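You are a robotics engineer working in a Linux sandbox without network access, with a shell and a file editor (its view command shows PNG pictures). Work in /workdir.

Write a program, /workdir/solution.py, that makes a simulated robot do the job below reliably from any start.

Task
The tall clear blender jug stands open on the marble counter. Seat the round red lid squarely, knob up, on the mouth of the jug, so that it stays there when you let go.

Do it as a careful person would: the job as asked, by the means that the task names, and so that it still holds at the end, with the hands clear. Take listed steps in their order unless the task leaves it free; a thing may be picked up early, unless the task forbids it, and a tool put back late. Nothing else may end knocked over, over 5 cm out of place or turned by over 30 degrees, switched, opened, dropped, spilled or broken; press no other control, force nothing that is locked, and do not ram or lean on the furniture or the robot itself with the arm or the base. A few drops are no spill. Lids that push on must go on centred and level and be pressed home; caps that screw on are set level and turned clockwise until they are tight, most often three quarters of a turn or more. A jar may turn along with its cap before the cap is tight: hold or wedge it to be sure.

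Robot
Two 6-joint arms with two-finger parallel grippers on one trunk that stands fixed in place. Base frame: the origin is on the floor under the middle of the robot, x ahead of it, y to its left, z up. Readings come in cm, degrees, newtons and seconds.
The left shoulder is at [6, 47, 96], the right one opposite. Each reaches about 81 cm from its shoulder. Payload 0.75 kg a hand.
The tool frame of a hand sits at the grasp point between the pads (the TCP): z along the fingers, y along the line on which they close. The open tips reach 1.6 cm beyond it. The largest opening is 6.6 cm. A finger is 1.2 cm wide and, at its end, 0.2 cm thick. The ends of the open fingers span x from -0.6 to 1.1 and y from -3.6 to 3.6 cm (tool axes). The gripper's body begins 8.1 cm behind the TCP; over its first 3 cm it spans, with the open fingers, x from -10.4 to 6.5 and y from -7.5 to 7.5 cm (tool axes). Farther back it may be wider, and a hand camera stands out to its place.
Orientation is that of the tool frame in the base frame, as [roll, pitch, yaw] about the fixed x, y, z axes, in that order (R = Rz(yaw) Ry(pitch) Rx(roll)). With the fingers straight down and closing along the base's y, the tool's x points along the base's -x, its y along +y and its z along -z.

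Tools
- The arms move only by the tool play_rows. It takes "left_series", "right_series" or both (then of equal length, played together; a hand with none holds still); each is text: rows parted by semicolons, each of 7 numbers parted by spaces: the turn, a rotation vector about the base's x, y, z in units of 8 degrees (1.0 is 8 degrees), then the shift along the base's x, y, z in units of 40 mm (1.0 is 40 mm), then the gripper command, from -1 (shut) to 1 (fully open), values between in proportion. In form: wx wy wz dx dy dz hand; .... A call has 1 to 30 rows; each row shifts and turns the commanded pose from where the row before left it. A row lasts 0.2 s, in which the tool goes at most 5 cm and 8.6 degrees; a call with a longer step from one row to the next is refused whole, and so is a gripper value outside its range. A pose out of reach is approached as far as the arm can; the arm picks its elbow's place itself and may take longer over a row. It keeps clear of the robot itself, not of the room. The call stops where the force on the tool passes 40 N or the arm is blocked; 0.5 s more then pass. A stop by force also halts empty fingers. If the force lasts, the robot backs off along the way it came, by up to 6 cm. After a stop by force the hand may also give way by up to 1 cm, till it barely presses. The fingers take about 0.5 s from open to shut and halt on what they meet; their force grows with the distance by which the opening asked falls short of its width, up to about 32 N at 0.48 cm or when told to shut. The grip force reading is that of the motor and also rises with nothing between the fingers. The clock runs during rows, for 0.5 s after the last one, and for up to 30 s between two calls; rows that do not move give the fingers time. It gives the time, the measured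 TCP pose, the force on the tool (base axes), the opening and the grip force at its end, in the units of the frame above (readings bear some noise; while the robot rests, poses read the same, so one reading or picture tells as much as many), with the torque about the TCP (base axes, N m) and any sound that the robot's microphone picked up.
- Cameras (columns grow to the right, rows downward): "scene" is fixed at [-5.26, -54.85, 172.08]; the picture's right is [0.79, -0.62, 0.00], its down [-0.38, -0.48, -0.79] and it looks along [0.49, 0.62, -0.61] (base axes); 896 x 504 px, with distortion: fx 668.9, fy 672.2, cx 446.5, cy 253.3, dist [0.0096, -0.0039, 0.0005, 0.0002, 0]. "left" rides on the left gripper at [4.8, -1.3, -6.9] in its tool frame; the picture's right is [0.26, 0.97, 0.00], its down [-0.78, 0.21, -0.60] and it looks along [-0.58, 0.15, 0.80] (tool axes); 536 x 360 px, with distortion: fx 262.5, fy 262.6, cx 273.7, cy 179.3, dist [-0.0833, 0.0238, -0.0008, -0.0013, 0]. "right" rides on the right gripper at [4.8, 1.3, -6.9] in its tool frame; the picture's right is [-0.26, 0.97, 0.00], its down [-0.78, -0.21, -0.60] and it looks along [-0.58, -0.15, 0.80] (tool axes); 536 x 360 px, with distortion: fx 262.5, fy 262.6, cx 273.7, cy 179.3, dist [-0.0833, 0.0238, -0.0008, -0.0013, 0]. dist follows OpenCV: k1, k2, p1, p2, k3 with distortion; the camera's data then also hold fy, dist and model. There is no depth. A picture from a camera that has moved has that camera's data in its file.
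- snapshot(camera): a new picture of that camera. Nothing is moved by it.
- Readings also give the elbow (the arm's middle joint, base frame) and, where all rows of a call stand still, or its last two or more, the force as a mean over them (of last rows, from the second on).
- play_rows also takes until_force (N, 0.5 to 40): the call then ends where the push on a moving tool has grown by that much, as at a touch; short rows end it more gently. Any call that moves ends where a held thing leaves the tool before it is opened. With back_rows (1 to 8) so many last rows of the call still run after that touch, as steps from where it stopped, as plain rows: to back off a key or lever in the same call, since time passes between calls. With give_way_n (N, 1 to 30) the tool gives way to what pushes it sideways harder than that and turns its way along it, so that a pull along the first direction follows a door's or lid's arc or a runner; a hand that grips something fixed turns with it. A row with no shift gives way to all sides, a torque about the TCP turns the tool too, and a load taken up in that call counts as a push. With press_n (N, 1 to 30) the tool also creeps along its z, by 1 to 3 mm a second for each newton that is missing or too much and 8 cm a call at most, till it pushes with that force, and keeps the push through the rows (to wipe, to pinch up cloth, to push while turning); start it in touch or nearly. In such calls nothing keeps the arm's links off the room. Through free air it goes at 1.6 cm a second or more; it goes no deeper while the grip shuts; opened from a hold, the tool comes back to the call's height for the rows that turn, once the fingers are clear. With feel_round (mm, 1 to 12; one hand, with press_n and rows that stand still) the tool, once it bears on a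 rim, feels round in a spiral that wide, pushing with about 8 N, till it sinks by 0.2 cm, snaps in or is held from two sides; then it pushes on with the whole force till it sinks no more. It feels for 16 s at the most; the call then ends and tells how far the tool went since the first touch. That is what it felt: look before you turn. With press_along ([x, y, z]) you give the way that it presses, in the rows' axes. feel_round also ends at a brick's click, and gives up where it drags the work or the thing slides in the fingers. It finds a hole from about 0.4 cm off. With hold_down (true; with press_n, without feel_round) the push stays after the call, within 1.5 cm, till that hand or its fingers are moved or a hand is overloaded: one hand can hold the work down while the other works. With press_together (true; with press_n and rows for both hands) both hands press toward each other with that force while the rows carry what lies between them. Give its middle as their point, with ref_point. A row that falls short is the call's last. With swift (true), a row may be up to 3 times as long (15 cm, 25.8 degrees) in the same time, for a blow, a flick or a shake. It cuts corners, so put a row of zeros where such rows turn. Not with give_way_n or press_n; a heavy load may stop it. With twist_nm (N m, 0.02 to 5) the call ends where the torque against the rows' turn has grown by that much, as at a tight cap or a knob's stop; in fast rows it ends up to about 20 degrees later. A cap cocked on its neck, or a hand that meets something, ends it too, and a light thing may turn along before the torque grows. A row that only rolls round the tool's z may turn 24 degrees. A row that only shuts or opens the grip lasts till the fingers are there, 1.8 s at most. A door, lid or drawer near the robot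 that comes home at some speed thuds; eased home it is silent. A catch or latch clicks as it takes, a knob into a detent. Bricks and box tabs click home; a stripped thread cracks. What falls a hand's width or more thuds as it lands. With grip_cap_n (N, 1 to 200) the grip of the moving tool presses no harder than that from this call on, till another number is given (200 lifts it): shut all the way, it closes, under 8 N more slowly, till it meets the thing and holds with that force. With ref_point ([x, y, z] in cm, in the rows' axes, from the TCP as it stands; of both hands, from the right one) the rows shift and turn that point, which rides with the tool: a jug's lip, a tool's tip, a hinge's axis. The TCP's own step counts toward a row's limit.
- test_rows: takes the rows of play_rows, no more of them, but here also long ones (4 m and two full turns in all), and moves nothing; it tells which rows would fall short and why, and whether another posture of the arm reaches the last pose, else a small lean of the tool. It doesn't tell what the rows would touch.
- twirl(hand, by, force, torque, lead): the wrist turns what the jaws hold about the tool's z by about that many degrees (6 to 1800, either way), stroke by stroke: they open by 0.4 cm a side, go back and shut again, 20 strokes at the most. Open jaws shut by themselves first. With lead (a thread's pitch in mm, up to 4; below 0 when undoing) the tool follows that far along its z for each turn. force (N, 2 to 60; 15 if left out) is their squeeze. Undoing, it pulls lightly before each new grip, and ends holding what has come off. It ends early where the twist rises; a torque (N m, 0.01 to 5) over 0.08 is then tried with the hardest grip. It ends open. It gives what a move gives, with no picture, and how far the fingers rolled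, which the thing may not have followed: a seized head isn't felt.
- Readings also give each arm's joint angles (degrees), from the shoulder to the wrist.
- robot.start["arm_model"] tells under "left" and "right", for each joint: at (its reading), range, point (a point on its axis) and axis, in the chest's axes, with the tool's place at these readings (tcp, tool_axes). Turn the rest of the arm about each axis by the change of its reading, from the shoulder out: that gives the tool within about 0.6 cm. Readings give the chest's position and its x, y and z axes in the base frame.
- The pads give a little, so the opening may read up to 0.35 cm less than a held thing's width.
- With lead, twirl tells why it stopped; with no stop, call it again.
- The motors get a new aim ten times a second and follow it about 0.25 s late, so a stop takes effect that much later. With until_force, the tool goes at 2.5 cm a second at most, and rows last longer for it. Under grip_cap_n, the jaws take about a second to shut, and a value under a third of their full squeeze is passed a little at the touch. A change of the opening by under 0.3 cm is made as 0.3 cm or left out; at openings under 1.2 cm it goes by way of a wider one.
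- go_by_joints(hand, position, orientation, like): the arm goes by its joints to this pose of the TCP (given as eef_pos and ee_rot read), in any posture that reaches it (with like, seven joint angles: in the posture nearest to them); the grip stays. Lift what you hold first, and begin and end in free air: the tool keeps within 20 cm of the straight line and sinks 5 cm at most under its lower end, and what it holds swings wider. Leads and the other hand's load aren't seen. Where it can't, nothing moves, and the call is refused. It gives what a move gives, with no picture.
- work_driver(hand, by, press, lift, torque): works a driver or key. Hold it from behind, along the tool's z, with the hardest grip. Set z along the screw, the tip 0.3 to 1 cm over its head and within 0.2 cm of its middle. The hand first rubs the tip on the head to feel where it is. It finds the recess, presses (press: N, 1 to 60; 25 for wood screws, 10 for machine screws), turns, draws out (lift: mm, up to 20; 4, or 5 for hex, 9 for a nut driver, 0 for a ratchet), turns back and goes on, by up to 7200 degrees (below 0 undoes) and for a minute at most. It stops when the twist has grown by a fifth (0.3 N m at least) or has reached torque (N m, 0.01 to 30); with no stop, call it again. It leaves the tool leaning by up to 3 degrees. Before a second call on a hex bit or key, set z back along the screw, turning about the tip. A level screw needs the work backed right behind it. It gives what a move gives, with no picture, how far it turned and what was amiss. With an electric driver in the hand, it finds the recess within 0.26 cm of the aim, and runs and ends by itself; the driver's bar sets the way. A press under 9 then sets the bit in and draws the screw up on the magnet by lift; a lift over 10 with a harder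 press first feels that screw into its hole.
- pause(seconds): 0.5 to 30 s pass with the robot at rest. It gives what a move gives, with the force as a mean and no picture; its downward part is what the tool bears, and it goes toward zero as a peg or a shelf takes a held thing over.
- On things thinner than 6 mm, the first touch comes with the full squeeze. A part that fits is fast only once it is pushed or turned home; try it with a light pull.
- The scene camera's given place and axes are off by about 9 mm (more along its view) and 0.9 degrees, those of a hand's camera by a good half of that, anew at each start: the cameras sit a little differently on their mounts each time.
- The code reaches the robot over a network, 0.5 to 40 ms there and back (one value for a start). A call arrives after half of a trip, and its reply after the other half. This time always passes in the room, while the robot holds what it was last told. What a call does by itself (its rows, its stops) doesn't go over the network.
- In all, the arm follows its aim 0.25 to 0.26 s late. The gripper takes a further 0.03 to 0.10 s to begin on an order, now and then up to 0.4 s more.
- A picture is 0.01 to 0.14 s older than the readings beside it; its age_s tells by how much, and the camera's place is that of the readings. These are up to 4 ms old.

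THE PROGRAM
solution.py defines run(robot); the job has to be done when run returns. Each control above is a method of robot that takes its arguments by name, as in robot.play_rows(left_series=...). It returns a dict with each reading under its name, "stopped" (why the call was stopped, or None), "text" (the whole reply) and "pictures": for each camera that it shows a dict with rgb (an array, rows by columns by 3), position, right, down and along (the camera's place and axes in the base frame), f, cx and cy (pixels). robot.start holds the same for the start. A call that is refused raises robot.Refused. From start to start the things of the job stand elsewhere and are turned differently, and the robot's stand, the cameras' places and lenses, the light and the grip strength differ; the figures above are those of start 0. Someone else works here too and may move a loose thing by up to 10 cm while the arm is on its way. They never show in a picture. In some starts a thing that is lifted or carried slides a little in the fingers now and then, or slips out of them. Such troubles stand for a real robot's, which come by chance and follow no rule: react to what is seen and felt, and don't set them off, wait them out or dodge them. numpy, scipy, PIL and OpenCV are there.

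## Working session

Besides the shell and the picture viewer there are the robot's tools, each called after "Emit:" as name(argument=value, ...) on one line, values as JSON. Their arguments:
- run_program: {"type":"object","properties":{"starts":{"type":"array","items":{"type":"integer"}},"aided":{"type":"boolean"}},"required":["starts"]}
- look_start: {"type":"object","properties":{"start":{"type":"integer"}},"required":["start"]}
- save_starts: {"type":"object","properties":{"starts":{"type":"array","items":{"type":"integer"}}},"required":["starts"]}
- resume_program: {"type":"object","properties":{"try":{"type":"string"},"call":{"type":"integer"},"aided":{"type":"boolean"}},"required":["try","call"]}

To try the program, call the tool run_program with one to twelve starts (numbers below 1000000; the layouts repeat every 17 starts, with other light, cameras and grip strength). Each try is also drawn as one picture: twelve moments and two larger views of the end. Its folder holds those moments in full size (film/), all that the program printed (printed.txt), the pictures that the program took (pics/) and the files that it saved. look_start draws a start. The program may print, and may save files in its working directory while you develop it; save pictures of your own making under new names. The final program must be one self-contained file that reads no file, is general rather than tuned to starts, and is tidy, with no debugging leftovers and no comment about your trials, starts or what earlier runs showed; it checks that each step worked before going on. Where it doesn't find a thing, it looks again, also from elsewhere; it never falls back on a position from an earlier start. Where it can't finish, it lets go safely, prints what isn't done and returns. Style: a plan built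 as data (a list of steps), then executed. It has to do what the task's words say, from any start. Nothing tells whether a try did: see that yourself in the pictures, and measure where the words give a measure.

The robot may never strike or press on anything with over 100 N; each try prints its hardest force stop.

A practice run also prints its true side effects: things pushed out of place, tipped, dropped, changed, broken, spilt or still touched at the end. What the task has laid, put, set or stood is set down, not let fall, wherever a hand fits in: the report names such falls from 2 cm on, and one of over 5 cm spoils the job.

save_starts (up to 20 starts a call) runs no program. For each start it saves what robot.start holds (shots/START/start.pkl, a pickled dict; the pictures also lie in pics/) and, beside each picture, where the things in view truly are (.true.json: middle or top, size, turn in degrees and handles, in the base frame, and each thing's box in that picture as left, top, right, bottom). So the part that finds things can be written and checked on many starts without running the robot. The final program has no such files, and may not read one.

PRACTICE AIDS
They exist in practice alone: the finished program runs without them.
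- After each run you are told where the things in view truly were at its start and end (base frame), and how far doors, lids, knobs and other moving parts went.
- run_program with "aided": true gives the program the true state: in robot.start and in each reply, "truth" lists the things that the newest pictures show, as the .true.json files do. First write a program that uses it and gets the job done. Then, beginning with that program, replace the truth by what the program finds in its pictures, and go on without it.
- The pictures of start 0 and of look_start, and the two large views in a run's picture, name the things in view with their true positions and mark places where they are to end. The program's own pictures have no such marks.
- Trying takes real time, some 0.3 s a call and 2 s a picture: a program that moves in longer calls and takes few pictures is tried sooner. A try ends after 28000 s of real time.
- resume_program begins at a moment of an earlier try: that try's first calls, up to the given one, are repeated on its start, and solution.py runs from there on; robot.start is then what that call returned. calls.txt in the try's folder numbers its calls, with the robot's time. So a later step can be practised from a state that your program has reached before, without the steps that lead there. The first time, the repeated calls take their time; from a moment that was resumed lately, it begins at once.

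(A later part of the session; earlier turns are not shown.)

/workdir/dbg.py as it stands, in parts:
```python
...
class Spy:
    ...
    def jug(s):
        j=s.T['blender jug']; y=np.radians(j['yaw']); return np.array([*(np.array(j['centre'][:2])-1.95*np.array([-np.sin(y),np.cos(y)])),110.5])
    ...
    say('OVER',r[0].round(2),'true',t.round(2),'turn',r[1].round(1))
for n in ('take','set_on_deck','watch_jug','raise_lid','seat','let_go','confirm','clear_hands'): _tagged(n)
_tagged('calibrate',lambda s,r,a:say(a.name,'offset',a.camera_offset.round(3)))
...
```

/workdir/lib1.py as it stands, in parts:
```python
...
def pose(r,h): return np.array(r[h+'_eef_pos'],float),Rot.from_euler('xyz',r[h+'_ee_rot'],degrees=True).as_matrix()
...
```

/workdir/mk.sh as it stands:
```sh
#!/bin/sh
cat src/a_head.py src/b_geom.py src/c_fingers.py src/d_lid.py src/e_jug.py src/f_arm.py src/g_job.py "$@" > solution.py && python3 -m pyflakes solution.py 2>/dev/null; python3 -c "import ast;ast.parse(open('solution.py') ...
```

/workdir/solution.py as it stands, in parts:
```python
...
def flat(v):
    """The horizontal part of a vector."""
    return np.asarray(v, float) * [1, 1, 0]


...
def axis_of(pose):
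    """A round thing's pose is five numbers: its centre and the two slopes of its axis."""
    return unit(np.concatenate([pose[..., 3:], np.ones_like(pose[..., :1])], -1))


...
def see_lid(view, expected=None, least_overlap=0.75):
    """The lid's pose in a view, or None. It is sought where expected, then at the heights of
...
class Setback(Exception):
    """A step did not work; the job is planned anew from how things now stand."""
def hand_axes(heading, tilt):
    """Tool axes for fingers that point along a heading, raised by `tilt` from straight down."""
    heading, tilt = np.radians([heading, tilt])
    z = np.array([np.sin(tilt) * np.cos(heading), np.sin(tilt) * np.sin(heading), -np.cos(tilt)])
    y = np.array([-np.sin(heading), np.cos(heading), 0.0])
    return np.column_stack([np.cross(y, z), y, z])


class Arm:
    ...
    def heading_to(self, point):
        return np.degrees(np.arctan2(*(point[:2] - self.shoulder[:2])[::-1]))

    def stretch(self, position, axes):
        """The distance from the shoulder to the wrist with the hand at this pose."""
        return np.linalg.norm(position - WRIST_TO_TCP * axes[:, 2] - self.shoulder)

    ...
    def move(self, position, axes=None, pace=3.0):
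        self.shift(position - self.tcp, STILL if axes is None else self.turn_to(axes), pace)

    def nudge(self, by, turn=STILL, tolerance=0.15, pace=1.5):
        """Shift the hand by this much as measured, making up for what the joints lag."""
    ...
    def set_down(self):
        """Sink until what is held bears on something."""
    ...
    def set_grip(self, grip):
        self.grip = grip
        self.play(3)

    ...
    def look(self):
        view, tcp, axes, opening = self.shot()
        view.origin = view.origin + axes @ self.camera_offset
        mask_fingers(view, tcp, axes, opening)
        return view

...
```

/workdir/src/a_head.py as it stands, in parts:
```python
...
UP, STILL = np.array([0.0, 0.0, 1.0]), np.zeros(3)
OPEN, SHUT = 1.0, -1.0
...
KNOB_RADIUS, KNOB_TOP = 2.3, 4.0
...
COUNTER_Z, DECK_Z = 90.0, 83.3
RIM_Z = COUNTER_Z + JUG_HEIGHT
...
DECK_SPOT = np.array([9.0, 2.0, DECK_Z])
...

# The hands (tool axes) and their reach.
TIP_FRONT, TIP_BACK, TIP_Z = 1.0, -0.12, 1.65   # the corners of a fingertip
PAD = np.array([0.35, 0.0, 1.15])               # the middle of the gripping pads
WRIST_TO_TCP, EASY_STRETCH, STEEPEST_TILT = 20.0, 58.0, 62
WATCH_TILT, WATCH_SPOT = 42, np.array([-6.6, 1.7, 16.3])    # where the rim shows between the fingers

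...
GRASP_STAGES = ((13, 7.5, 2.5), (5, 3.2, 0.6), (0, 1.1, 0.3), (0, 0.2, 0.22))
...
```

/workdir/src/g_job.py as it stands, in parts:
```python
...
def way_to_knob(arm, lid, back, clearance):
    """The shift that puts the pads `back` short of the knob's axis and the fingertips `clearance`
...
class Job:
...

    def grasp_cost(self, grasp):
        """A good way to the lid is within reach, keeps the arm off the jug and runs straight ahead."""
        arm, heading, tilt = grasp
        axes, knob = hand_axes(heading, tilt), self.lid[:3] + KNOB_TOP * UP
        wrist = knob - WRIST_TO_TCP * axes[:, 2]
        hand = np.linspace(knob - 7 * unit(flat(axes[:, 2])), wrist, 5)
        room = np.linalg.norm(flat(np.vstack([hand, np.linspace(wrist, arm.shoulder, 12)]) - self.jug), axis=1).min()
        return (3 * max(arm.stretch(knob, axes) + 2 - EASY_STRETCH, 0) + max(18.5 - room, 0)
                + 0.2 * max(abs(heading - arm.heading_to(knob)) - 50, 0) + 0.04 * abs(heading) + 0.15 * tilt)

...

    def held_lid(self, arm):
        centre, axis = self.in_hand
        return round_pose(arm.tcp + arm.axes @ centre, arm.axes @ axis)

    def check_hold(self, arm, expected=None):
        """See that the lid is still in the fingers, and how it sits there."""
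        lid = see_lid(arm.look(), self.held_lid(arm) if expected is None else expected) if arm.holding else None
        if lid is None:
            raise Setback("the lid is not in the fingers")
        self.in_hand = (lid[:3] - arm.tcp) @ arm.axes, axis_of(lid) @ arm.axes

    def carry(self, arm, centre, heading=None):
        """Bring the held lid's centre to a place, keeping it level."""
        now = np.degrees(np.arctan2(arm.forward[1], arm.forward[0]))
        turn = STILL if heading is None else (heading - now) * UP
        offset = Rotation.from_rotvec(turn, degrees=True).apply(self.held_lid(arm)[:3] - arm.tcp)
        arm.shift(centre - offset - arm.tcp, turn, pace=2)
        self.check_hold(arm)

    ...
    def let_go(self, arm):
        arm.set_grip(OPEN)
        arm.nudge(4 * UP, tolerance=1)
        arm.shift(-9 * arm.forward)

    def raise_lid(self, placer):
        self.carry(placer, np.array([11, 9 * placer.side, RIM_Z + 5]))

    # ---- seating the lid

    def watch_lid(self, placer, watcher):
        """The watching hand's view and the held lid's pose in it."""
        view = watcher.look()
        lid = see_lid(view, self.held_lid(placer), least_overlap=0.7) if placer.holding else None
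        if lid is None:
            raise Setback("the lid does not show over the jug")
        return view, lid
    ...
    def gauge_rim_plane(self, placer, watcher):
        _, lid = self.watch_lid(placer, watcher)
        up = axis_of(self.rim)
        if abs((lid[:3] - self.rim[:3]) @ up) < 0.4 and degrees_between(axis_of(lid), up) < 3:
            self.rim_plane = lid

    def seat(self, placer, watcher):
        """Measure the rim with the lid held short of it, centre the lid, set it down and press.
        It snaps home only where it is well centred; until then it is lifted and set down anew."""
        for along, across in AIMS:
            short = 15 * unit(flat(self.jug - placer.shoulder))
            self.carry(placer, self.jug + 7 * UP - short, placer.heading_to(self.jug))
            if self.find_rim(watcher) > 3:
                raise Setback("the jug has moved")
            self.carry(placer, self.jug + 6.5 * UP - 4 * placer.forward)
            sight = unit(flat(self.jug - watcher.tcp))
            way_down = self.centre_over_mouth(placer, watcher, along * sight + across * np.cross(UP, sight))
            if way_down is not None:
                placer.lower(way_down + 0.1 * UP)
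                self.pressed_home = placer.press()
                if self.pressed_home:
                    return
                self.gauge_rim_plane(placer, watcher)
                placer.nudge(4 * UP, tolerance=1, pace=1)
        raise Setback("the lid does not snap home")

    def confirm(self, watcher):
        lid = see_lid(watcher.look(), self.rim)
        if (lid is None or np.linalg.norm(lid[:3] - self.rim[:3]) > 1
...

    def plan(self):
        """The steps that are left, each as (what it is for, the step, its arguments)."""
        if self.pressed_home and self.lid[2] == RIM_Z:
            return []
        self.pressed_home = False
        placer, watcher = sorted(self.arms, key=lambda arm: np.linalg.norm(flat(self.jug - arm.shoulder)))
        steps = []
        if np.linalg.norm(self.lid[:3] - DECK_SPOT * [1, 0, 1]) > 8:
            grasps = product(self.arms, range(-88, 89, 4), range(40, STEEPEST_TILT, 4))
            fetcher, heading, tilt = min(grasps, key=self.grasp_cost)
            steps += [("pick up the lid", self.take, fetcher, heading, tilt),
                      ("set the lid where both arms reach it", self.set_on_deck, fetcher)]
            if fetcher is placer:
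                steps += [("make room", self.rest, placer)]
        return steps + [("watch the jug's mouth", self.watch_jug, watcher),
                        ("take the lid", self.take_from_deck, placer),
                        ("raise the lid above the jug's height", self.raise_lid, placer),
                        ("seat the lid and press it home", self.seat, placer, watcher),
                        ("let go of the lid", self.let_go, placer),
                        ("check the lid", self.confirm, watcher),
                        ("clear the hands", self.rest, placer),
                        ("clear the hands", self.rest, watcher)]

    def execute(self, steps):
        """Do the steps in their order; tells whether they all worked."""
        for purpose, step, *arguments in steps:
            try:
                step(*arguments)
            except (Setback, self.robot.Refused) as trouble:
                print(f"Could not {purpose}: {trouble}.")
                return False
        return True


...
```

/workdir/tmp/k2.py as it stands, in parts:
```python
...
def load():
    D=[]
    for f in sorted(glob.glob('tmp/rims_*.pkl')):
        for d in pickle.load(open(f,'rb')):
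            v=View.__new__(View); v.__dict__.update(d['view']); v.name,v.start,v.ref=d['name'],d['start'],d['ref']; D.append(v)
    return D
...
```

View /workdir/runs/021_start111/film.png

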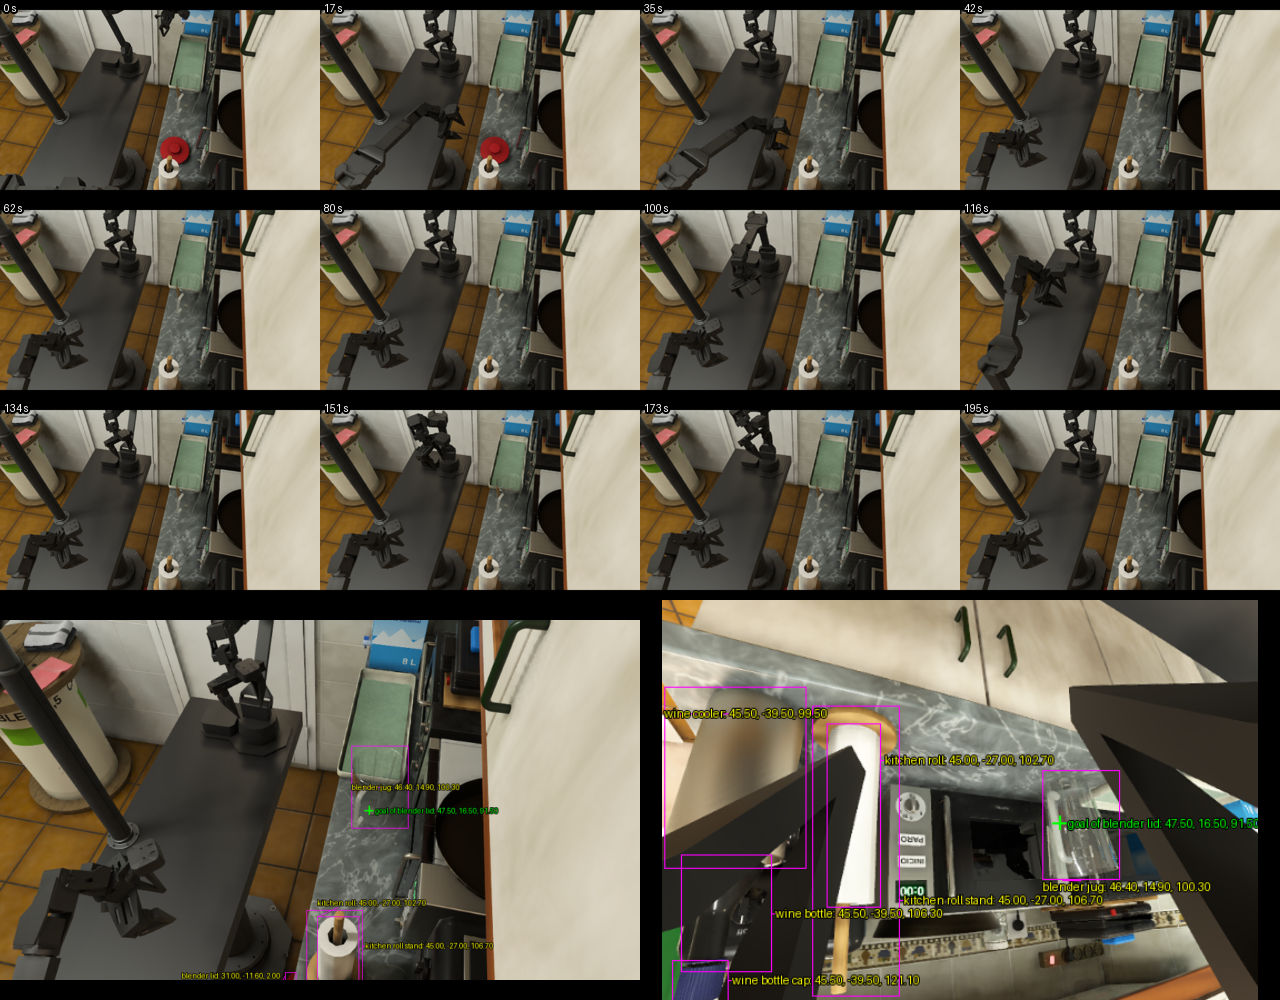

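```bash
cd /workdir && cat > tmp/holds.py <<'E'
import sys,re,glob
for d in sorted(glob.glob('runs/01[5-9]_*')+glob.glob('runs/02*')):
    try: L=open(d+'/trace.txt').read().splitlines()
    except: continue
    out=[]
    for l in L:
        if l.startswith('STEP take'): out.append('|'+l.split()[2][0])
        m=re.match(r'HOLD op (\S+) miss \[(.*?)\] axis \[(.*?)\]',l)
        if m: out.append('%.1f'%float(m.group(2).split()[2]))
        if 'left the tool' in l and l.startswith('    #'): out.append('OUT')
    print(d[5:],' '.join(out))
E
python3 tmp/holds.py; grep -h "left the tool" runs/*/trace.txt | grep "#" | cut -c1-330
```

```text
015_start10 |r |r -0.2 -0.2 -0.2 -0.2 -0.2 |l -0.2 -0.2 -0.2 -0.2 -0.3
016_start1 |r |r -0.1 -0.1 -0.1 -0.8 -0.8 |l -0.1 -0.1 -0.1 -0.5 -0.5
016_start2 |r |r -0.4 -0.4 -0.4 -0.6 -0.7 |l -0.1 -0.1 -0.1 -0.7 -1.2
016_start4 |r |r -0.1 -0.7 -0.7 -1.1 -1.1 |l -0.1 -0.1 -0.1 -0.1 -0.1 -0.4 -0.4 -0.4 |l -0.2 -0.1 -0.1 -0.1 -0.2
016_start6 |r -0.2 -0.2 -0.8 -0.8 -1.2 |l -0.1 -0.1 -0.1 -0.1 -1.1
016_start8 |r -0.2 -0.1 -0.1 -0.1 -0.1 |l -0.2 -0.1 -0.1 -0.1 -0.1
016_start9 |r -0.2 -0.2 -0.3 -0.3 -0.3 |l -0.2 -0.2 -0.2 -0.8 -0.8
017_start1 
018_start1 
019_start11 |r -0.1 -0.1 -0.1 -0.1 -0.1 |l -0.1 -0.1 -0.1 -0.1 -0.1 -0.1 -0.1 -0.1 |l -0.1 -0.1 -0.1 -0.1 -0.1
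019_start12 |r -0.1 -0.1 -0.1 -0.1 -0.1 |l -0.2 -0.2 -0.2 -0.2 -0.2
019_start13 |r -0.2 -0.1 -0.1 -0.2 -0.2 |l -0.2 -0.2 -0.1 -0.5 -0.5
019_start3 |r -0.1 -0.1 -0.0 -0.1 -0.1 |l -0.2 -0.2 -0.9 -0.9 -0.9
019_start5 |r |r -0.2 -0.2 -0.2 -0.2 -0.2 |l -0.2 -0.1 -0.1 -0.1 -0.1
019_start7 |r -0.3 -0.2 -0.2 -0.2 -0.2 |l -0.1 -0.1 -0.1 -0.1 -0.1
020_start14 |r |r -0.1 -0.1 -0.2 -0.2 -0.2 |l -0.3 -0.3 -0.2 -0.2 -0.3
020_start15 |r -0.1 -0.2 -0.1 -0.2 -0.1 |l -0.1 -0.1 -0.1 -0.1 -0.1
020_start16 |r -0.1 -0.1 -0.3 -0.6 -0.6 |l -0.2 -0.2 -0.9 -0.9 -0.9
020_start17 |r -0.3 -0.2 -0.2 -0.2 -0.3 |l -0.2 -0.2 -0.2 -0.2 -0.2 -0.1 -0.1
020_start27 |r -0.2 -0.2 -0.2 -0.3 -0.3 |l -0.2 -0.2 -0.3 -1.2 -1.1 -1.7 -1.7
020_start28 |r -0.1 -0.1 -0.1 -0.1 -0.1 |l -0.2 -0.2 -0.2 -0.2 -0.1
021_start100 |r |r -0.1 -0.1 -0.1 -0.2 -0.2 |l -0.1 -0.1 -0.1 -0.0 -0.0
021_start101 |r -0.0 0.0 -0.0 -0.0 -0.1 |l -0.1 -0.1 -0.1 -0.1 -0.1
021_start102 |r -0.1 -0.1 -0.1 -0.1 -0.1 |l -0.3 -0.3 -0.6 -0.9 -0.9 -0.8 -0.8
021_start103 |r -0.1 -0.1 -0.1 -0.3 -0.3 |l -0.1 -0.1 -0.7 OUT
021_start104 |r -0.2 -0.2 -0.2 -0.2 -0.2 |l -0.1 -0.1 -0.1 -0.0 -0.1
021_start105 |r -0.1 -0.1 -0.1 -0.1 -0.1 |l -0.2 -0.2 -0.2 -0.2 -0.2
021_start106 |r |r -0.3 -0.2 -0.3 -0.8 -0.8 |l -0.1 -0.1 -0.0 -0.6 -0.6
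021_start107 |r -0.2 -0.2 -0.2 -0.2 -0.2 |l -0.1 -0.1 -0.1 -0.4 -0.4
021_start108 |r -0.2 -0.1 -0.2 -0.2 -0.2 |l -0.1 -0.1 -0.1 -0.1 -0.1
021_start109 |r -0.1 -0.0 -0.1 -0.0 -0.1 |l -0.2 -0.2 -0.2 -0.2 -0.2
021_start110 |r |r -0.3 -0.2 -0.3 -0.3 -0.3 |l -0.1 -0.2 -0.1 -0.1 -0.1
021_start111 |r -0.1 -0.1 OUT
    #82 88.1 l by [28.97  7.15  2.13] at [39.12, 15.99, 123.54] p49.8 F [7.1, -4.8, 10.8] J [78, 2, 59] op 0.0  STOP stopped in row 15 (left hand): the held thing left the tool; the commanded pose is now the measured one HEARD thud, thud, thud
    #31 33.4 r by [-12.98  -0.66   0.  ] at [32.78, -12.55, 96.94] p39.9 F [2.9, 5.2, 2.2] J [109, -45, 54] op 0.0  STOP stopped in row 7 (right hand): the held thing left the tool; the commanded pose is now the measured one HEARD thud
```

```bash
cd /workdir && cat runs/021_start111/calls.txt | sed -n 25,36p | cut -c1-300; python3 - <<'E'
import json,glob,numpy as np
for s in range(17):
    f=glob.glob(f'shots/{s}/pics/*scene*.true.json')[0]
    T=json.load(open(f)); T=T if isinstance(T,list) else T.get('things',T)
    D={t['name']:t for t in T}
    j=D['blender jug']; y=np.radians(j['yaw']); c=np.array(j['centre'][:2])-1.95*np.array([-np.sin(y),np.cos(y)])
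    l=np.array(D['blender lid']['centre'][:2]) if 'blender lid' in D else None
    k=D.get('kitchen roll',{}).get('centre')
    print(s,'lid',l,'jug',c.round(1),'yaw',j['yaw'],'roll',k,'R->jug %.1f'%np.linalg.norm(c-[6,-47]),'L->jug %.1f'%np.linalg.norm(c-[6,47]),'L->lid %.1f'%np.linalg.norm(l-[6,47]),'R->lid %.1f'%np.linalg.norm(l-[6,-47]))
E
```

```text
25 27.0 s snapshot
26 28.4 s play_rows
27 28.4 s snapshot
28 29.8 s play_rows
29 30.6 s play_rows
30 30.6 s snapshot
31 33.4 s play_rows
32 35.1 s play_rows
33 36.2 s play_rows
34 36.9 s play_rows
35 38.9 s play_rows
36 39.6 s play_rows
0 lid [ 51.  -15.4] jug [48.6 12. ] yaw -175.0 roll [50.0, -32.0, 102.7] R->jug 72.8 L->jug 55.1 L->lid 76.9 R->lid 55.0
1 lid [ 50.2 -14.4] jug [49.7  4.5] yaw 87.0 roll [50.0, -37.0, 102.7] R->jug 67.6 L->jug 61.0 L->lid 75.7 R->lid 54.9
2 lid [47. -8.] jug [47.4 13.6] yaw -180.0 roll [45.0, -32.0, 102.7] R->jug 73.4 L->jug 53.2 L->lid 68.6 R->lid 56.6
3 lid [ 49.5 -14.4] jug [50.9  3. ] yaw -90.0 roll [50.0, -37.0, 102.7] R->jug 67.2 L->jug 62.9 L->lid 75.2 R->lid 54.4
4 lid [ 44.3 -14. ] jug [46.8  2.9] yaw 89.0 roll [45.0, -32.0, 102.7] R->jug 64.5 L->jug 60.1 L->lid 72.0 R->lid 50.6
5 lid [ 45.3 -10.9] jug [48.2  9.1] yaw 108.0 roll [45.0, -32.0, 102.7] R->jug 70.2 L->jug 56.7 L->lid 70.0 R->lid 53.4
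6 lid [ 38.8 -19.9] jug [42.4  3.5] yaw 169.0 roll [40.0, -37.0, 102.7] R->jug 62.2 L->jug 56.7 L->lid 74.5 R->lid 42.5
7 lid [48.6 -7.3] jug [45.9  8. ] yaw -90.0 roll [45.0, -32.0, 102.7] R->jug 68.0 L->jug 55.8 L->lid 69.0 R->lid 58.2
8 lid [50.8 -8.8] jug [50.8 10.8] yaw 17.0 roll [50.0, -27.0, 102.7] R->jug 73.1 L->jug 57.6 L->lid 71.6 R->lid 58.9
9 lid [ 45.5 -10. ] jug [47.5 16.5] yaw 147.0 roll [45.0, -27.0, 102.7] R->jug 75.9 L->jug 51.5 L->lid 69.3 R->lid 54.1
10 lid [36.3 -9.2] jug [32.9 11.2] yaw -65.0 roll [35.0, -32.0, 102.7] R->jug 64.1 L->jug 44.8 L->lid 63.8 R->lid 48.4
11 lid [ 48.9 -16.4] jug [45.   6.6] yaw 97.0 roll [45.0, -32.0, 102.7] R->jug 66.3 L->jug 56.2 L->lid 76.6 R->lid 52.7
12 lid [ 42.3 -17. ] jug [41.6  9.2] yaw -179.0 roll [45.0, -37.0, 102.7] R->jug 66.6 L->jug 51.9 L->lid 73.6 R->lid 47.1
13 lid [ 43.4 -14.6] jug [44.5  7.1] yaw 166.0 roll [45.0, -37.0, 102.7] R->jug 66.4 L->jug 55.4 L->lid 72.1 R->lid 49.5
14 lid [43.1 -7.5] jug [48.2 13.1] yaw 167.0 roll [45.0, -27.0, 102.7] R->jug 73.5 L->jug 54.2 L->lid 65.9 R->lid 54.2
15 lid [47.7 -9.7] jug [47.5  7.3] yaw 96.0 roll [45.0, -32.0, 102.7] R->jug 68.4 L->jug 57.5 L->lid 70.4 R->lid 55.9
16 lid [ 44.2 -10.6] jug [45.   7.3] yaw -16.0 roll [45.0, -32.0, 102.7] R->jug 66.9 L->jug 55.6 L->lid 69.1 R->lid 52.8
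```

```bash
cd /workdir && python3 - <<'E'
import pickle,numpy as np
s=pickle.load(open('shots/0/start.pkl','rb'))
m=s['arm_model']['right']
for k,v in m.items(): print(k,np.round(np.array(v),2).tolist())
P=np.array(m['point'])
print(np.linalg.norm(P[3]-P[1]),np.linalg.norm(P[5]-P[3]),np.linalg.norm(np.array(m['tcp'])-P[5]))
E
grep -h "STEP take" runs/021*/trace.txt; grep -h -A3 "STEP seat" runs/021_start105/trace.txt | cut -c1-200; grep -B12 -A3 "HEARD snap" runs/021_start105/trace.txt | cut -c1-200
```

```text
at [0.02, -19.23, 0.0, 90.71, -0.07, 108.87, 0.16]
range [[-175.0, 175.0], [-104.0, 70.0], [0.0, 0.0], [2.0, 178.0], [-175.0, 175.0], [-105.0, 126.0], [-175.0, 175.0]]
point [[6.0, -47.0, -4.81], [6.0, -47.0, 0.0], [6.0, -47.0, 0.0], [1.74, -47.0, 30.29], [20.7, -47.0, 36.64], [30.19, -46.99, 39.82], [30.12, -47.0, 29.35]]
axis [[0.0, 0.0, 1.0], [-0.0, 1.0, 0.0], [0.0, 0.0, 0.0], [-0.0, 1.0, 0.0], [0.95, 0.0, 0.32], [0.0, 1.0, -0.0], [-0.01, -0.0, -1.0]]
STEP take right 0 40
STEP take right 0 40
STEP take left -62 44
STEP take right 0 40
STEP take left -62 44
STEP take right 0 40
STEP take left -62 44
STEP take right 0 40
STEP take left -62 50
STEP take right 44 40
STEP take left -62 44
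STEP take right 0 40
STEP take left -62 56
STEP take right 0 40
STEP take right 0 40
STEP take left -62 48
STEP take right 0 40
STEP take left -62 44
STEP take right 0 40
STEP take left -62 44
STEP take right 24 40
STEP take left -62 44
STEP take right 0 40
STEP take right 36 40
STEP take left -62 44
STEP take right 0 40
STEP seat left right
    #89 97.3 l by [29.45  5.11  1.56] at [40.15, 14.1, 122.24] p54.9 F [-9.9, 10.2, -11.3] J [84, 2, 48] op 4.62   
  snap 24 #90 check_hold left
HOLD op 4.62 miss [-0.07 -0.29 -0.21] axis [-58.1  -2.1]
    #123 125.1 l by [ 0.17 -0.14 -0.35] at [49.94, 4.2, 116.12] p61.9 F [-1.1, 2.6, 3.3] J [70, 0, 31] op 4.6   
    #124 126.0 l by [ 0.07 -0.08 -0.35] at [49.99, 4.17, 116.1] p62.1 F [2.2, -0.9, 8.1] J [71, 0, 30] op 4.6   
    #125 126.9 l by [ 0.02 -0.05 -0.35] at [50.04, 4.21, 115.99] p61.7 F [-10.3, 12.1, -4.6] J [70, 0, 31] op 4.6   
    #126 127.8 l by [-0.03 -0.09 -0.35] at [50.06, 4.19, 115.99] p61.8 F [3.8, -1.5, 10.9] J [70, 0, 31] op 4.6   
    #127 128.8 l by [-0.05 -0.07 -0.35] at [50.05, 4.16, 116.0] p61.9 F [4.1, -3.6, 13.7] J [70, 0, 31] op 4.6   
    #128 129.7 l by [-0.04 -0.04 -0.35] at [50.04, 4.11, 115.97] p62.2 F [9.1, -7.2, 18.4] J [71, 0, 30] op 4.6   
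    #129 130.6 l by [-0.03  0.01 -0.35] at [50.0, 4.12, 115.95] p62.0 F [-4.6, 7.1, 4.1] J [71, 0, 30] op 4.6   
    #130 131.5 l by [ 0.01  0.   -0.35] at [50.02, 4.16, 115.98] p61.9 F [3.7, -4.1, 14.4] J [70, 1, 31] op 4.6   
    #131 132.4 l by [-0.01 -0.04 -0.35] at [50.02, 4.16, 115.97] p61.8 F [6.1, -4.3, 16.3] J [70, 0, 31] op 4.6   
    #132 133.3 l by [-0.01 -0.04 -0.35] at [49.96, 4.16, 115.94] p61.8 F [3.3, 0.0, 14.8] J [70, 0, 31] op 4.6   
    #133 134.2 l by [ 0.05 -0.04 -0.35] at [49.97, 4.16, 115.93] p61.8 F [4.9, -4.6, 17.9] J [71, 0, 31] op 4.6   
    #134 135.2 l by [ 0.04 -0.04 -0.35] at [50.01, 4.16, 115.91] p61.9 F [6.5, -6.1, 22.9] J [71, 0, 30] op 4.6   
    #135 136.2 l by [ 0.   -0.04 -0.35] at [50.02, 4.16, 115.86] p61.8 F [-2.9, 4.3, 14.0] J [71, 0, 30] op 4.6   HEARD snap
    #136 136.8 l by [ 0.  0. -2.] at [50.03, 4.17, 115.9] p61.8 F [1.2, -0.7, 0.0] J [71, 0, 31] op 4.6  STOP stopped in row 1 (left hand): the force on the tool changed by as much as was asked; the c
STEP let_go left
    #137 138.1 l by [0. 0. 0.] at [50.03, 4.18, 115.89] p61.8 F [3.8, -2.5, 1.9] J [71, 0, 31] op 6.6   Traceback (most recent call last):
    return bound(*args, **kwds)
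numpy._core._exceptions._UFuncOutputCastingError: Cannot cast ufunc 'multiply' output from dtype('float64') to dtype('bool') with casting rule 'same_kind'

During handling of the above exception, another exception occurred:

Traceback (most recent call last):
  File "<stdin>", line 4, in <module>
numpy._core._exceptions._UFuncOutputCastingError: Cannot cast ufunc 'multiply' output from dtype('float64') to dtype('bool') with casting rule 'same_kind'
```

```bash
cd /workdir && cp -r src src_deck && cat > tmp/reach.py <<'E'
import json,glob,numpy as np
def unit(v): return v/np.linalg.norm(v)
def zax(h,t):
    h,t=np.radians([h,t]); return np.array([np.sin(t)*np.cos(h),np.sin(t)*np.sin(h),-np.cos(t)])
for s in range(17):
    f=glob.glob(f'shots/{s}/pics/*scene*.true.json')[0]
    T=json.load(open(f)); T=T if isinstance(T,list) else T.get('things',T)
    D={t['name']:t for t in T}
    j=D['blender jug']; y=np.radians(j['yaw']); c=np.array(j['centre'][:2])-1.95*np.array([-np.sin(y),np.cos(y)])
    l=np.array(D['blender lid']['centre'][:2])
    out=[]
    for name,sh in (('R',np.array([6,-47,96.])),('L',np.array([6,47,96.]))):
        hj=np.degrees(np.arctan2(*(c-sh[:2])[::-1]))
        st={t:np.linalg.norm(np.r_[c,118]-1.2*zax(hj,90)-20*zax(hj,t)-sh) for t in (52,56,60,64)}
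        best=(0,)
        for h in range(-88,89,2):
            for t in range(44,61,2):
                z=zax(h,t); k=np.r_[l,94]; w=k-1.2*zax(h,90)-20*z
                if np.linalg.norm(w-sh)>57.5: continue
                pts=np.vstack([np.linspace(k-7*zax(h,90),w,5),np.linspace(w,sh,12)])
                room=np.linalg.norm(pts[:,:2]-c,axis=1).min()
                if room>best[0]: best=(round(float(room),1),h,t)
        out.append((name,[round(float(v),1) for v in st.values()],best))
    print(s,out[0][:2],out[1][0],out[1][2])
E
python3 tmp/reach.py
```

```text
0 ('R', [65.6, 64.3, 63.0, 61.8]) L (0,)
1 ('R', [61.1, 59.8, 58.6, 57.3]) L (0,)
2 ('R', [66.0, 64.7, 63.5, 62.3]) L (21.6, -10, 60)
3 ('R', [60.9, 59.6, 58.3, 57.1]) L (12.7, -48, 60)
4 ('R', [58.6, 57.3, 56.0, 54.7]) L (16.1, -28, 60)
5 ('R', [63.3, 62.0, 60.8, 59.6]) L (20.2, -18, 60)
6 ('R', [56.8, 55.5, 54.2, 52.9]) L (18.3, -48, 60)
7 ('R', [61.5, 60.2, 58.9, 57.7]) L (14.7, -10, 60)
8 ('R', [65.8, 64.5, 63.3, 62.1]) L (18.4, -20, 60)
9 ('R', [68.2, 66.9, 65.7, 64.5]) L (26.3, -14, 60)
10 ('R', [58.3, 57.0, 55.7, 54.5]) L (18.9, -2, 60)
11 ('R', [60.1, 58.8, 57.5, 56.3]) L (0,)
12 ('R', [60.3, 59.0, 57.7, 56.5]) L (18.6, -38, 60)
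13 ('R', [60.2, 58.8, 57.6, 56.3]) L (19.7, -28, 60)
14 ('R', [66.1, 64.8, 63.6, 62.4]) L (23.5, -4, 56)
15 ('R', [61.8, 60.5, 59.2, 58.0]) L (16.4, -16, 60)
16 ('R', [60.6, 59.2, 58.0, 56.7]) L (17.9, -14, 60)
```

```bash
cd /workdir && python3 - <<'E'
import re
p='src/g_job.py'; s=open(p).read()
a=s.index("    def grasp_cost"); b=s.index("    def held_lid")
s=s[:a]+'''    def stretch_to_jug(self, arm, tilt):
        return arm.stretch(self.jug + 7.5 * UP, hand_axes(arm.heading_to(self.jug), tilt))

    def placing_tilt(self, placer):
        """The fingers lean forward just as far as the reach to the jug calls for."""
        easy = [tilt for tilt in range(44, STEEPEST_TILT, 2) if self.stretch_to_jug(placer, tilt) < EASY_STRETCH]
        return min(easy, default=STEEPEST_TILT)

    def grasp_cost(self, grasp):
        """A good way to the lid is within reach, keeps the arm off the jug and runs straight ahead."""
        arm, heading, tilt = grasp
        axes, knob = hand_axes(heading, tilt), self.lid[:3] + KNOB_TOP * UP
        wrist = knob - WRIST_TO_TCP * axes[:, 2]
        hand = np.linspace(knob - 7 * unit(flat(axes[:, 2])), wrist, 5)
        room = np.linalg.norm(flat(np.vstack([hand, np.linspace(wrist, arm.shoulder, 12)]) - self.jug), axis=1).min()
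        return (3 * max(arm.stretch(knob, axes) + 2 - EASY_STRETCH, 0) + max(18.5 - room, 0)
                + 0.2 * max(abs(heading - arm.heading_to(knob)) - 50, 0) + 0.04 * abs(heading) + 0.15 * tilt)

    def best_grasp(self, arms, tilts):
        return min(product(arms, range(-88, 89, 4), tilts), key=self.grasp_cost)

    def take(self, arm, heading, tilt):
        axes = hand_axes(heading, tilt)
        arm.move(self.lid[:3] + 12 * UP - 16 * unit(flat(axes[:, 2])), axes)
        self.grip_knob(arm, self.lid, 0)
        self.lift(arm)

    def take_from_deck(self, placer):
        self.take(placer, -62 * placer.side, self.placing_tilt(placer))

    def grip_knob(self, arm, lid, stage):
        """Steer the open fingers round the knob by sight, from this stage of the way on, and shut them."""
        for _ in range(24):
            before, lid = lid, see_lid(arm.look(), lid)
            if lid is None:
                raise Setback("the lid is not where it was")
            if np.linalg.norm(lid[:2] - before[:2]) > (2.5 if stage else 6):
                raise Setback("the lid has moved")
            back, clearance, tolerance = GRASP_STAGES[stage]
            if np.linalg.norm(way_to_knob(arm, lid, back, clearance) * [1, 1, 0.6]) < tolerance:
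                stage += 1
                if stage == len(GRASP_STAGES):
                    break
                back, clearance, tolerance = GRASP_STAGES[stage]
            roll = np.degrees(axis_of(lid) @ arm.axes[:, 1]) if clearance > 1 else 0
            arm.nudge(way_to_knob(arm, lid, back, clearance), -roll * arm.forward, 0.6 * tolerance)
        else:
            raise Setback("the fingers do not get to the knob")
        arm.set_grip(SHUT)
        self.check_hold(arm, lid)
        if arm.opening < 2 * KNOB_RADIUS - 0.2:
            arm.set_grip(OPEN)
            raise Setback("the knob is not squarely between the fingers")

    def grip_is_shallow(self, arm):
        """Whether the lid has slid so far down in the fingers that a further slide might lose it."""
        return way_to_knob(arm, self.held_lid(arm), 0, SHALLOW_GRIP)[2] < 0

    def grip_anew(self, arm):
        """Take a deeper hold of a lid that bears on something."""
        arm.set_grip(OPEN)
        self.grip_knob(arm, self.held_lid(arm), len(GRASP_STAGES) - 1)

    def lift(self, arm):
        arm.nudge(3.5 * UP, tolerance=1, pace=1)
        self.check_hold(arm)

'''+s[b:]
a=s.index("    def raise_lid"); b=s.index("    # ---- seating")
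s=s[:a]+'''    def raise_lid(self, placer, spot):
        """Raise the lid over a free spot. If it slides on the way, it is set down there and gripped anew."""
        for tries_left in reversed(range(3)):
            self.carry(placer, np.r_[spot[:2], RIM_Z + 5])
            if not (tries_left and self.grip_is_shallow(placer)):
                return
            self.carry(placer, spot + 4 * UP)
            placer.set_down()
            self.grip_anew(placer)
            self.lift(placer)

'''+s[b:]
s=s.replace('''            short = 15 * unit(flat(self.jug - placer.shoulder))
            self.carry(placer, self.jug + 7 * UP - short, placer.heading_to(self.jug))
''','''            self.carry(placer, self.jug + BESIDE_RIM * [1, placer.side, 1], placer.heading_to(self.jug))
''')
s=s.replace('''                self.gauge_rim_plane(placer, watcher)
                placer.nudge(4 * UP, tolerance=1, pace=1)
''','''                self.gauge_rim_plane(placer, watcher)
                self.check_hold(placer)
                if self.grip_is_shallow(placer):
                    self.grip_anew(placer)
                placer.nudge(4 * UP, tolerance=1, pace=1)
''')
s=s.replace("Measure the rim with the lid held short of it","Measure the rim with the lid held beside it")
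a=s.index("    def plan(self)"); b=s.index("    def execute")
s=s[:a]+'''    def direct_way(self, placer, watcher):
        """The steps that raise the lid beside the jug, so that it stays over the counter."""
        grasp = self.best_grasp([placer], [self.placing_tilt(placer)])
        aside = max(abs(self.lid[1] - self.jug[1]), CLEAR_OF_JUG)
        spot = np.array([min(self.lid[0], self.jug[0] - 3), self.jug[1] + aside * placer.side, COUNTER_Z])
        return [("watch the jug's mouth", self.watch_jug, watcher),
                ("take the lid", self.take, *grasp),
                ("draw the lid clear of the jug", self.carry, placer, spot + 4 * UP),
                ("raise the lid above the jug's height", self.raise_lid, placer, spot)]

    def way_by_deck(self, placer, watcher):
        """The steps that pass the lid to the placing arm on the robot's deck, where both arms reach it."""
        steps = []
        if np.linalg.norm(self.lid[:3] - DECK_SPOT * [1, 0, 1]) > 8:
            fetcher, heading, tilt = self.best_grasp(self.arms, range(40, STEEPEST_TILT + 1, 4))
            steps = [("pick up the lid", self.take, fetcher, heading, tilt),
                     ("set the lid on the deck", self.set_on_deck, fetcher)]
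            if fetcher is placer:
                steps += [("make room", self.rest, placer)]
        spot = np.array([11, 9 * placer.side, DECK_Z])
        return steps + [("watch the jug's mouth", self.watch_jug, watcher),
                        ("take the lid", self.take_from_deck, placer),
                        ("raise the lid above the jug's height", self.raise_lid, placer, spot)]

    def plan(self):
        """The steps that are left, each as (what it is for, the step, its arguments). The arm on the
        lid's side places it if it reaches the jug, and else the arm nearer to the jug."""
        if self.pressed_home and self.lid[2] == RIM_Z:
            return []
        self.pressed_home = False
        placer, watcher = sorted(self.arms, key=lambda arm: arm.side * (self.jug[1] - self.lid[1]))
        if self.lid[2] == COUNTER_Z and self.stretch_to_jug(placer, STEEPEST_TILT) < FULL_STRETCH:
            steps = self.direct_way(placer, watcher)
        else:
            placer, watcher = sorted(self.arms, key=lambda arm: np.linalg.norm(flat(self.jug - arm.shoulder)))
            steps = self.way_by_deck(placer, watcher)
        return steps + [("seat the lid and press it home", self.seat, placer, watcher),
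                        ("let go of the lid", self.let_go, placer),
                        ("check the lid", self.confirm, watcher),
                        ("clear the hands", self.rest, placer),
                        ("clear the hands", self.rest, watcher)]

'''+s[b:]
open(p,'w').write(s)
p='src/a_head.py'; s=open(p).read()
s=s.replace("WRIST_TO_TCP, EASY_STRETCH, STEEPEST_TILT = 20.0, 58.0, 62\n","WRIST_TO_TCP, STEEPEST_TILT = 20.0, 62\nEASY_STRETCH, FULL_STRETCH = 58.0, 60.0         # from the shoulder to the wrist\nSHALLOW_GRIP = 0.7                              # the fingertips' height over the top of a held lid\n")
s=s.replace("# The hands (tool axes)","CLEAR_OF_JUG = 19.5                             # how far from the jug's axis the lid passes its handle\nBESIDE_RIM = np.array([-4.0, 15.0, 7.0])        # where the left hand waits with the lid\n\n# The hands (tool axes)").replace("rim\n\nCLEAR_OF_JUG","rim\nCLEAR_OF_JUG")
open(p,'w').write(s)
s=open('dbg.py').read()
s=s.replace("for n in ('take',","for n in ('take','grip_anew',")
open('dbg.py','w').write(s)
E
./mk.sh dbg.py; sed -n 24,42p solution.py
cat > tmp/sum2.sh <<'E'
#!/bin/sh
for d in "$@"; do echo "== $d"; grep -E "^(OVER|RIM|SETBACK|SURVEY|MOUTH|HOLD|STEP (take|grip_anew|clear))|HEARD|STOP" $d/trace.txt | grep -v "as much as was asked" | sed -e 's/  */ /g' -e 's/stopped in row [0-9]* (\(left\|right\) hand): the force on the tool//' -e 's/; the commanded pose[^H]*//' -e 's/(the readings.*stop)//' | cut -c1-150; done
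E
chmod +x tmp/sum2.sh
```

```text
# The room.
COUNTER_Z, DECK_Z = 90.0, 83.3
RIM_Z = COUNTER_Z + JUG_HEIGHT
SUPPORTS = (COUNTER_Z, DECK_Z, RIM_Z)           # what the lid may rest on
DECK_FRONT_X, FARTHEST_X, WIDEST_Y = 21.0, 62.0, 45.0
DECK_SPOT = np.array([9.0, 2.0, DECK_Z])
OVER_COUNTER = np.array([41.0, 6.0, RIM_Z])     # the middle of the region that is searched for the rim
CLEAR_OF_JUG = 19.5                             # how far from the jug's axis the lid passes its handle
BESIDE_RIM = np.array([-4.0, 15.0, 7.0])        # where the left hand waits with the lid

# The hands (tool axes) and their reach.
TIP_FRONT, TIP_BACK, TIP_Z = 1.0, -0.12, 1.65   # the corners of a fingertip
PAD = np.array([0.35, 0.0, 1.15])               # the middle of the gripping pads
WRIST_TO_TCP, STEEPEST_TILT = 20.0, 62
EASY_STRETCH, FULL_STRETCH = 58.0, 60.0         # from the shoulder to the wrist
SHALLOW_GRIP = 0.7                              # the fingertips' height over the top of a held lid
WATCH_TILT, WATCH_SPOT = 42, np.array([-6.6, 1.7, 16.3])    # where the rim shows between the fingers
```

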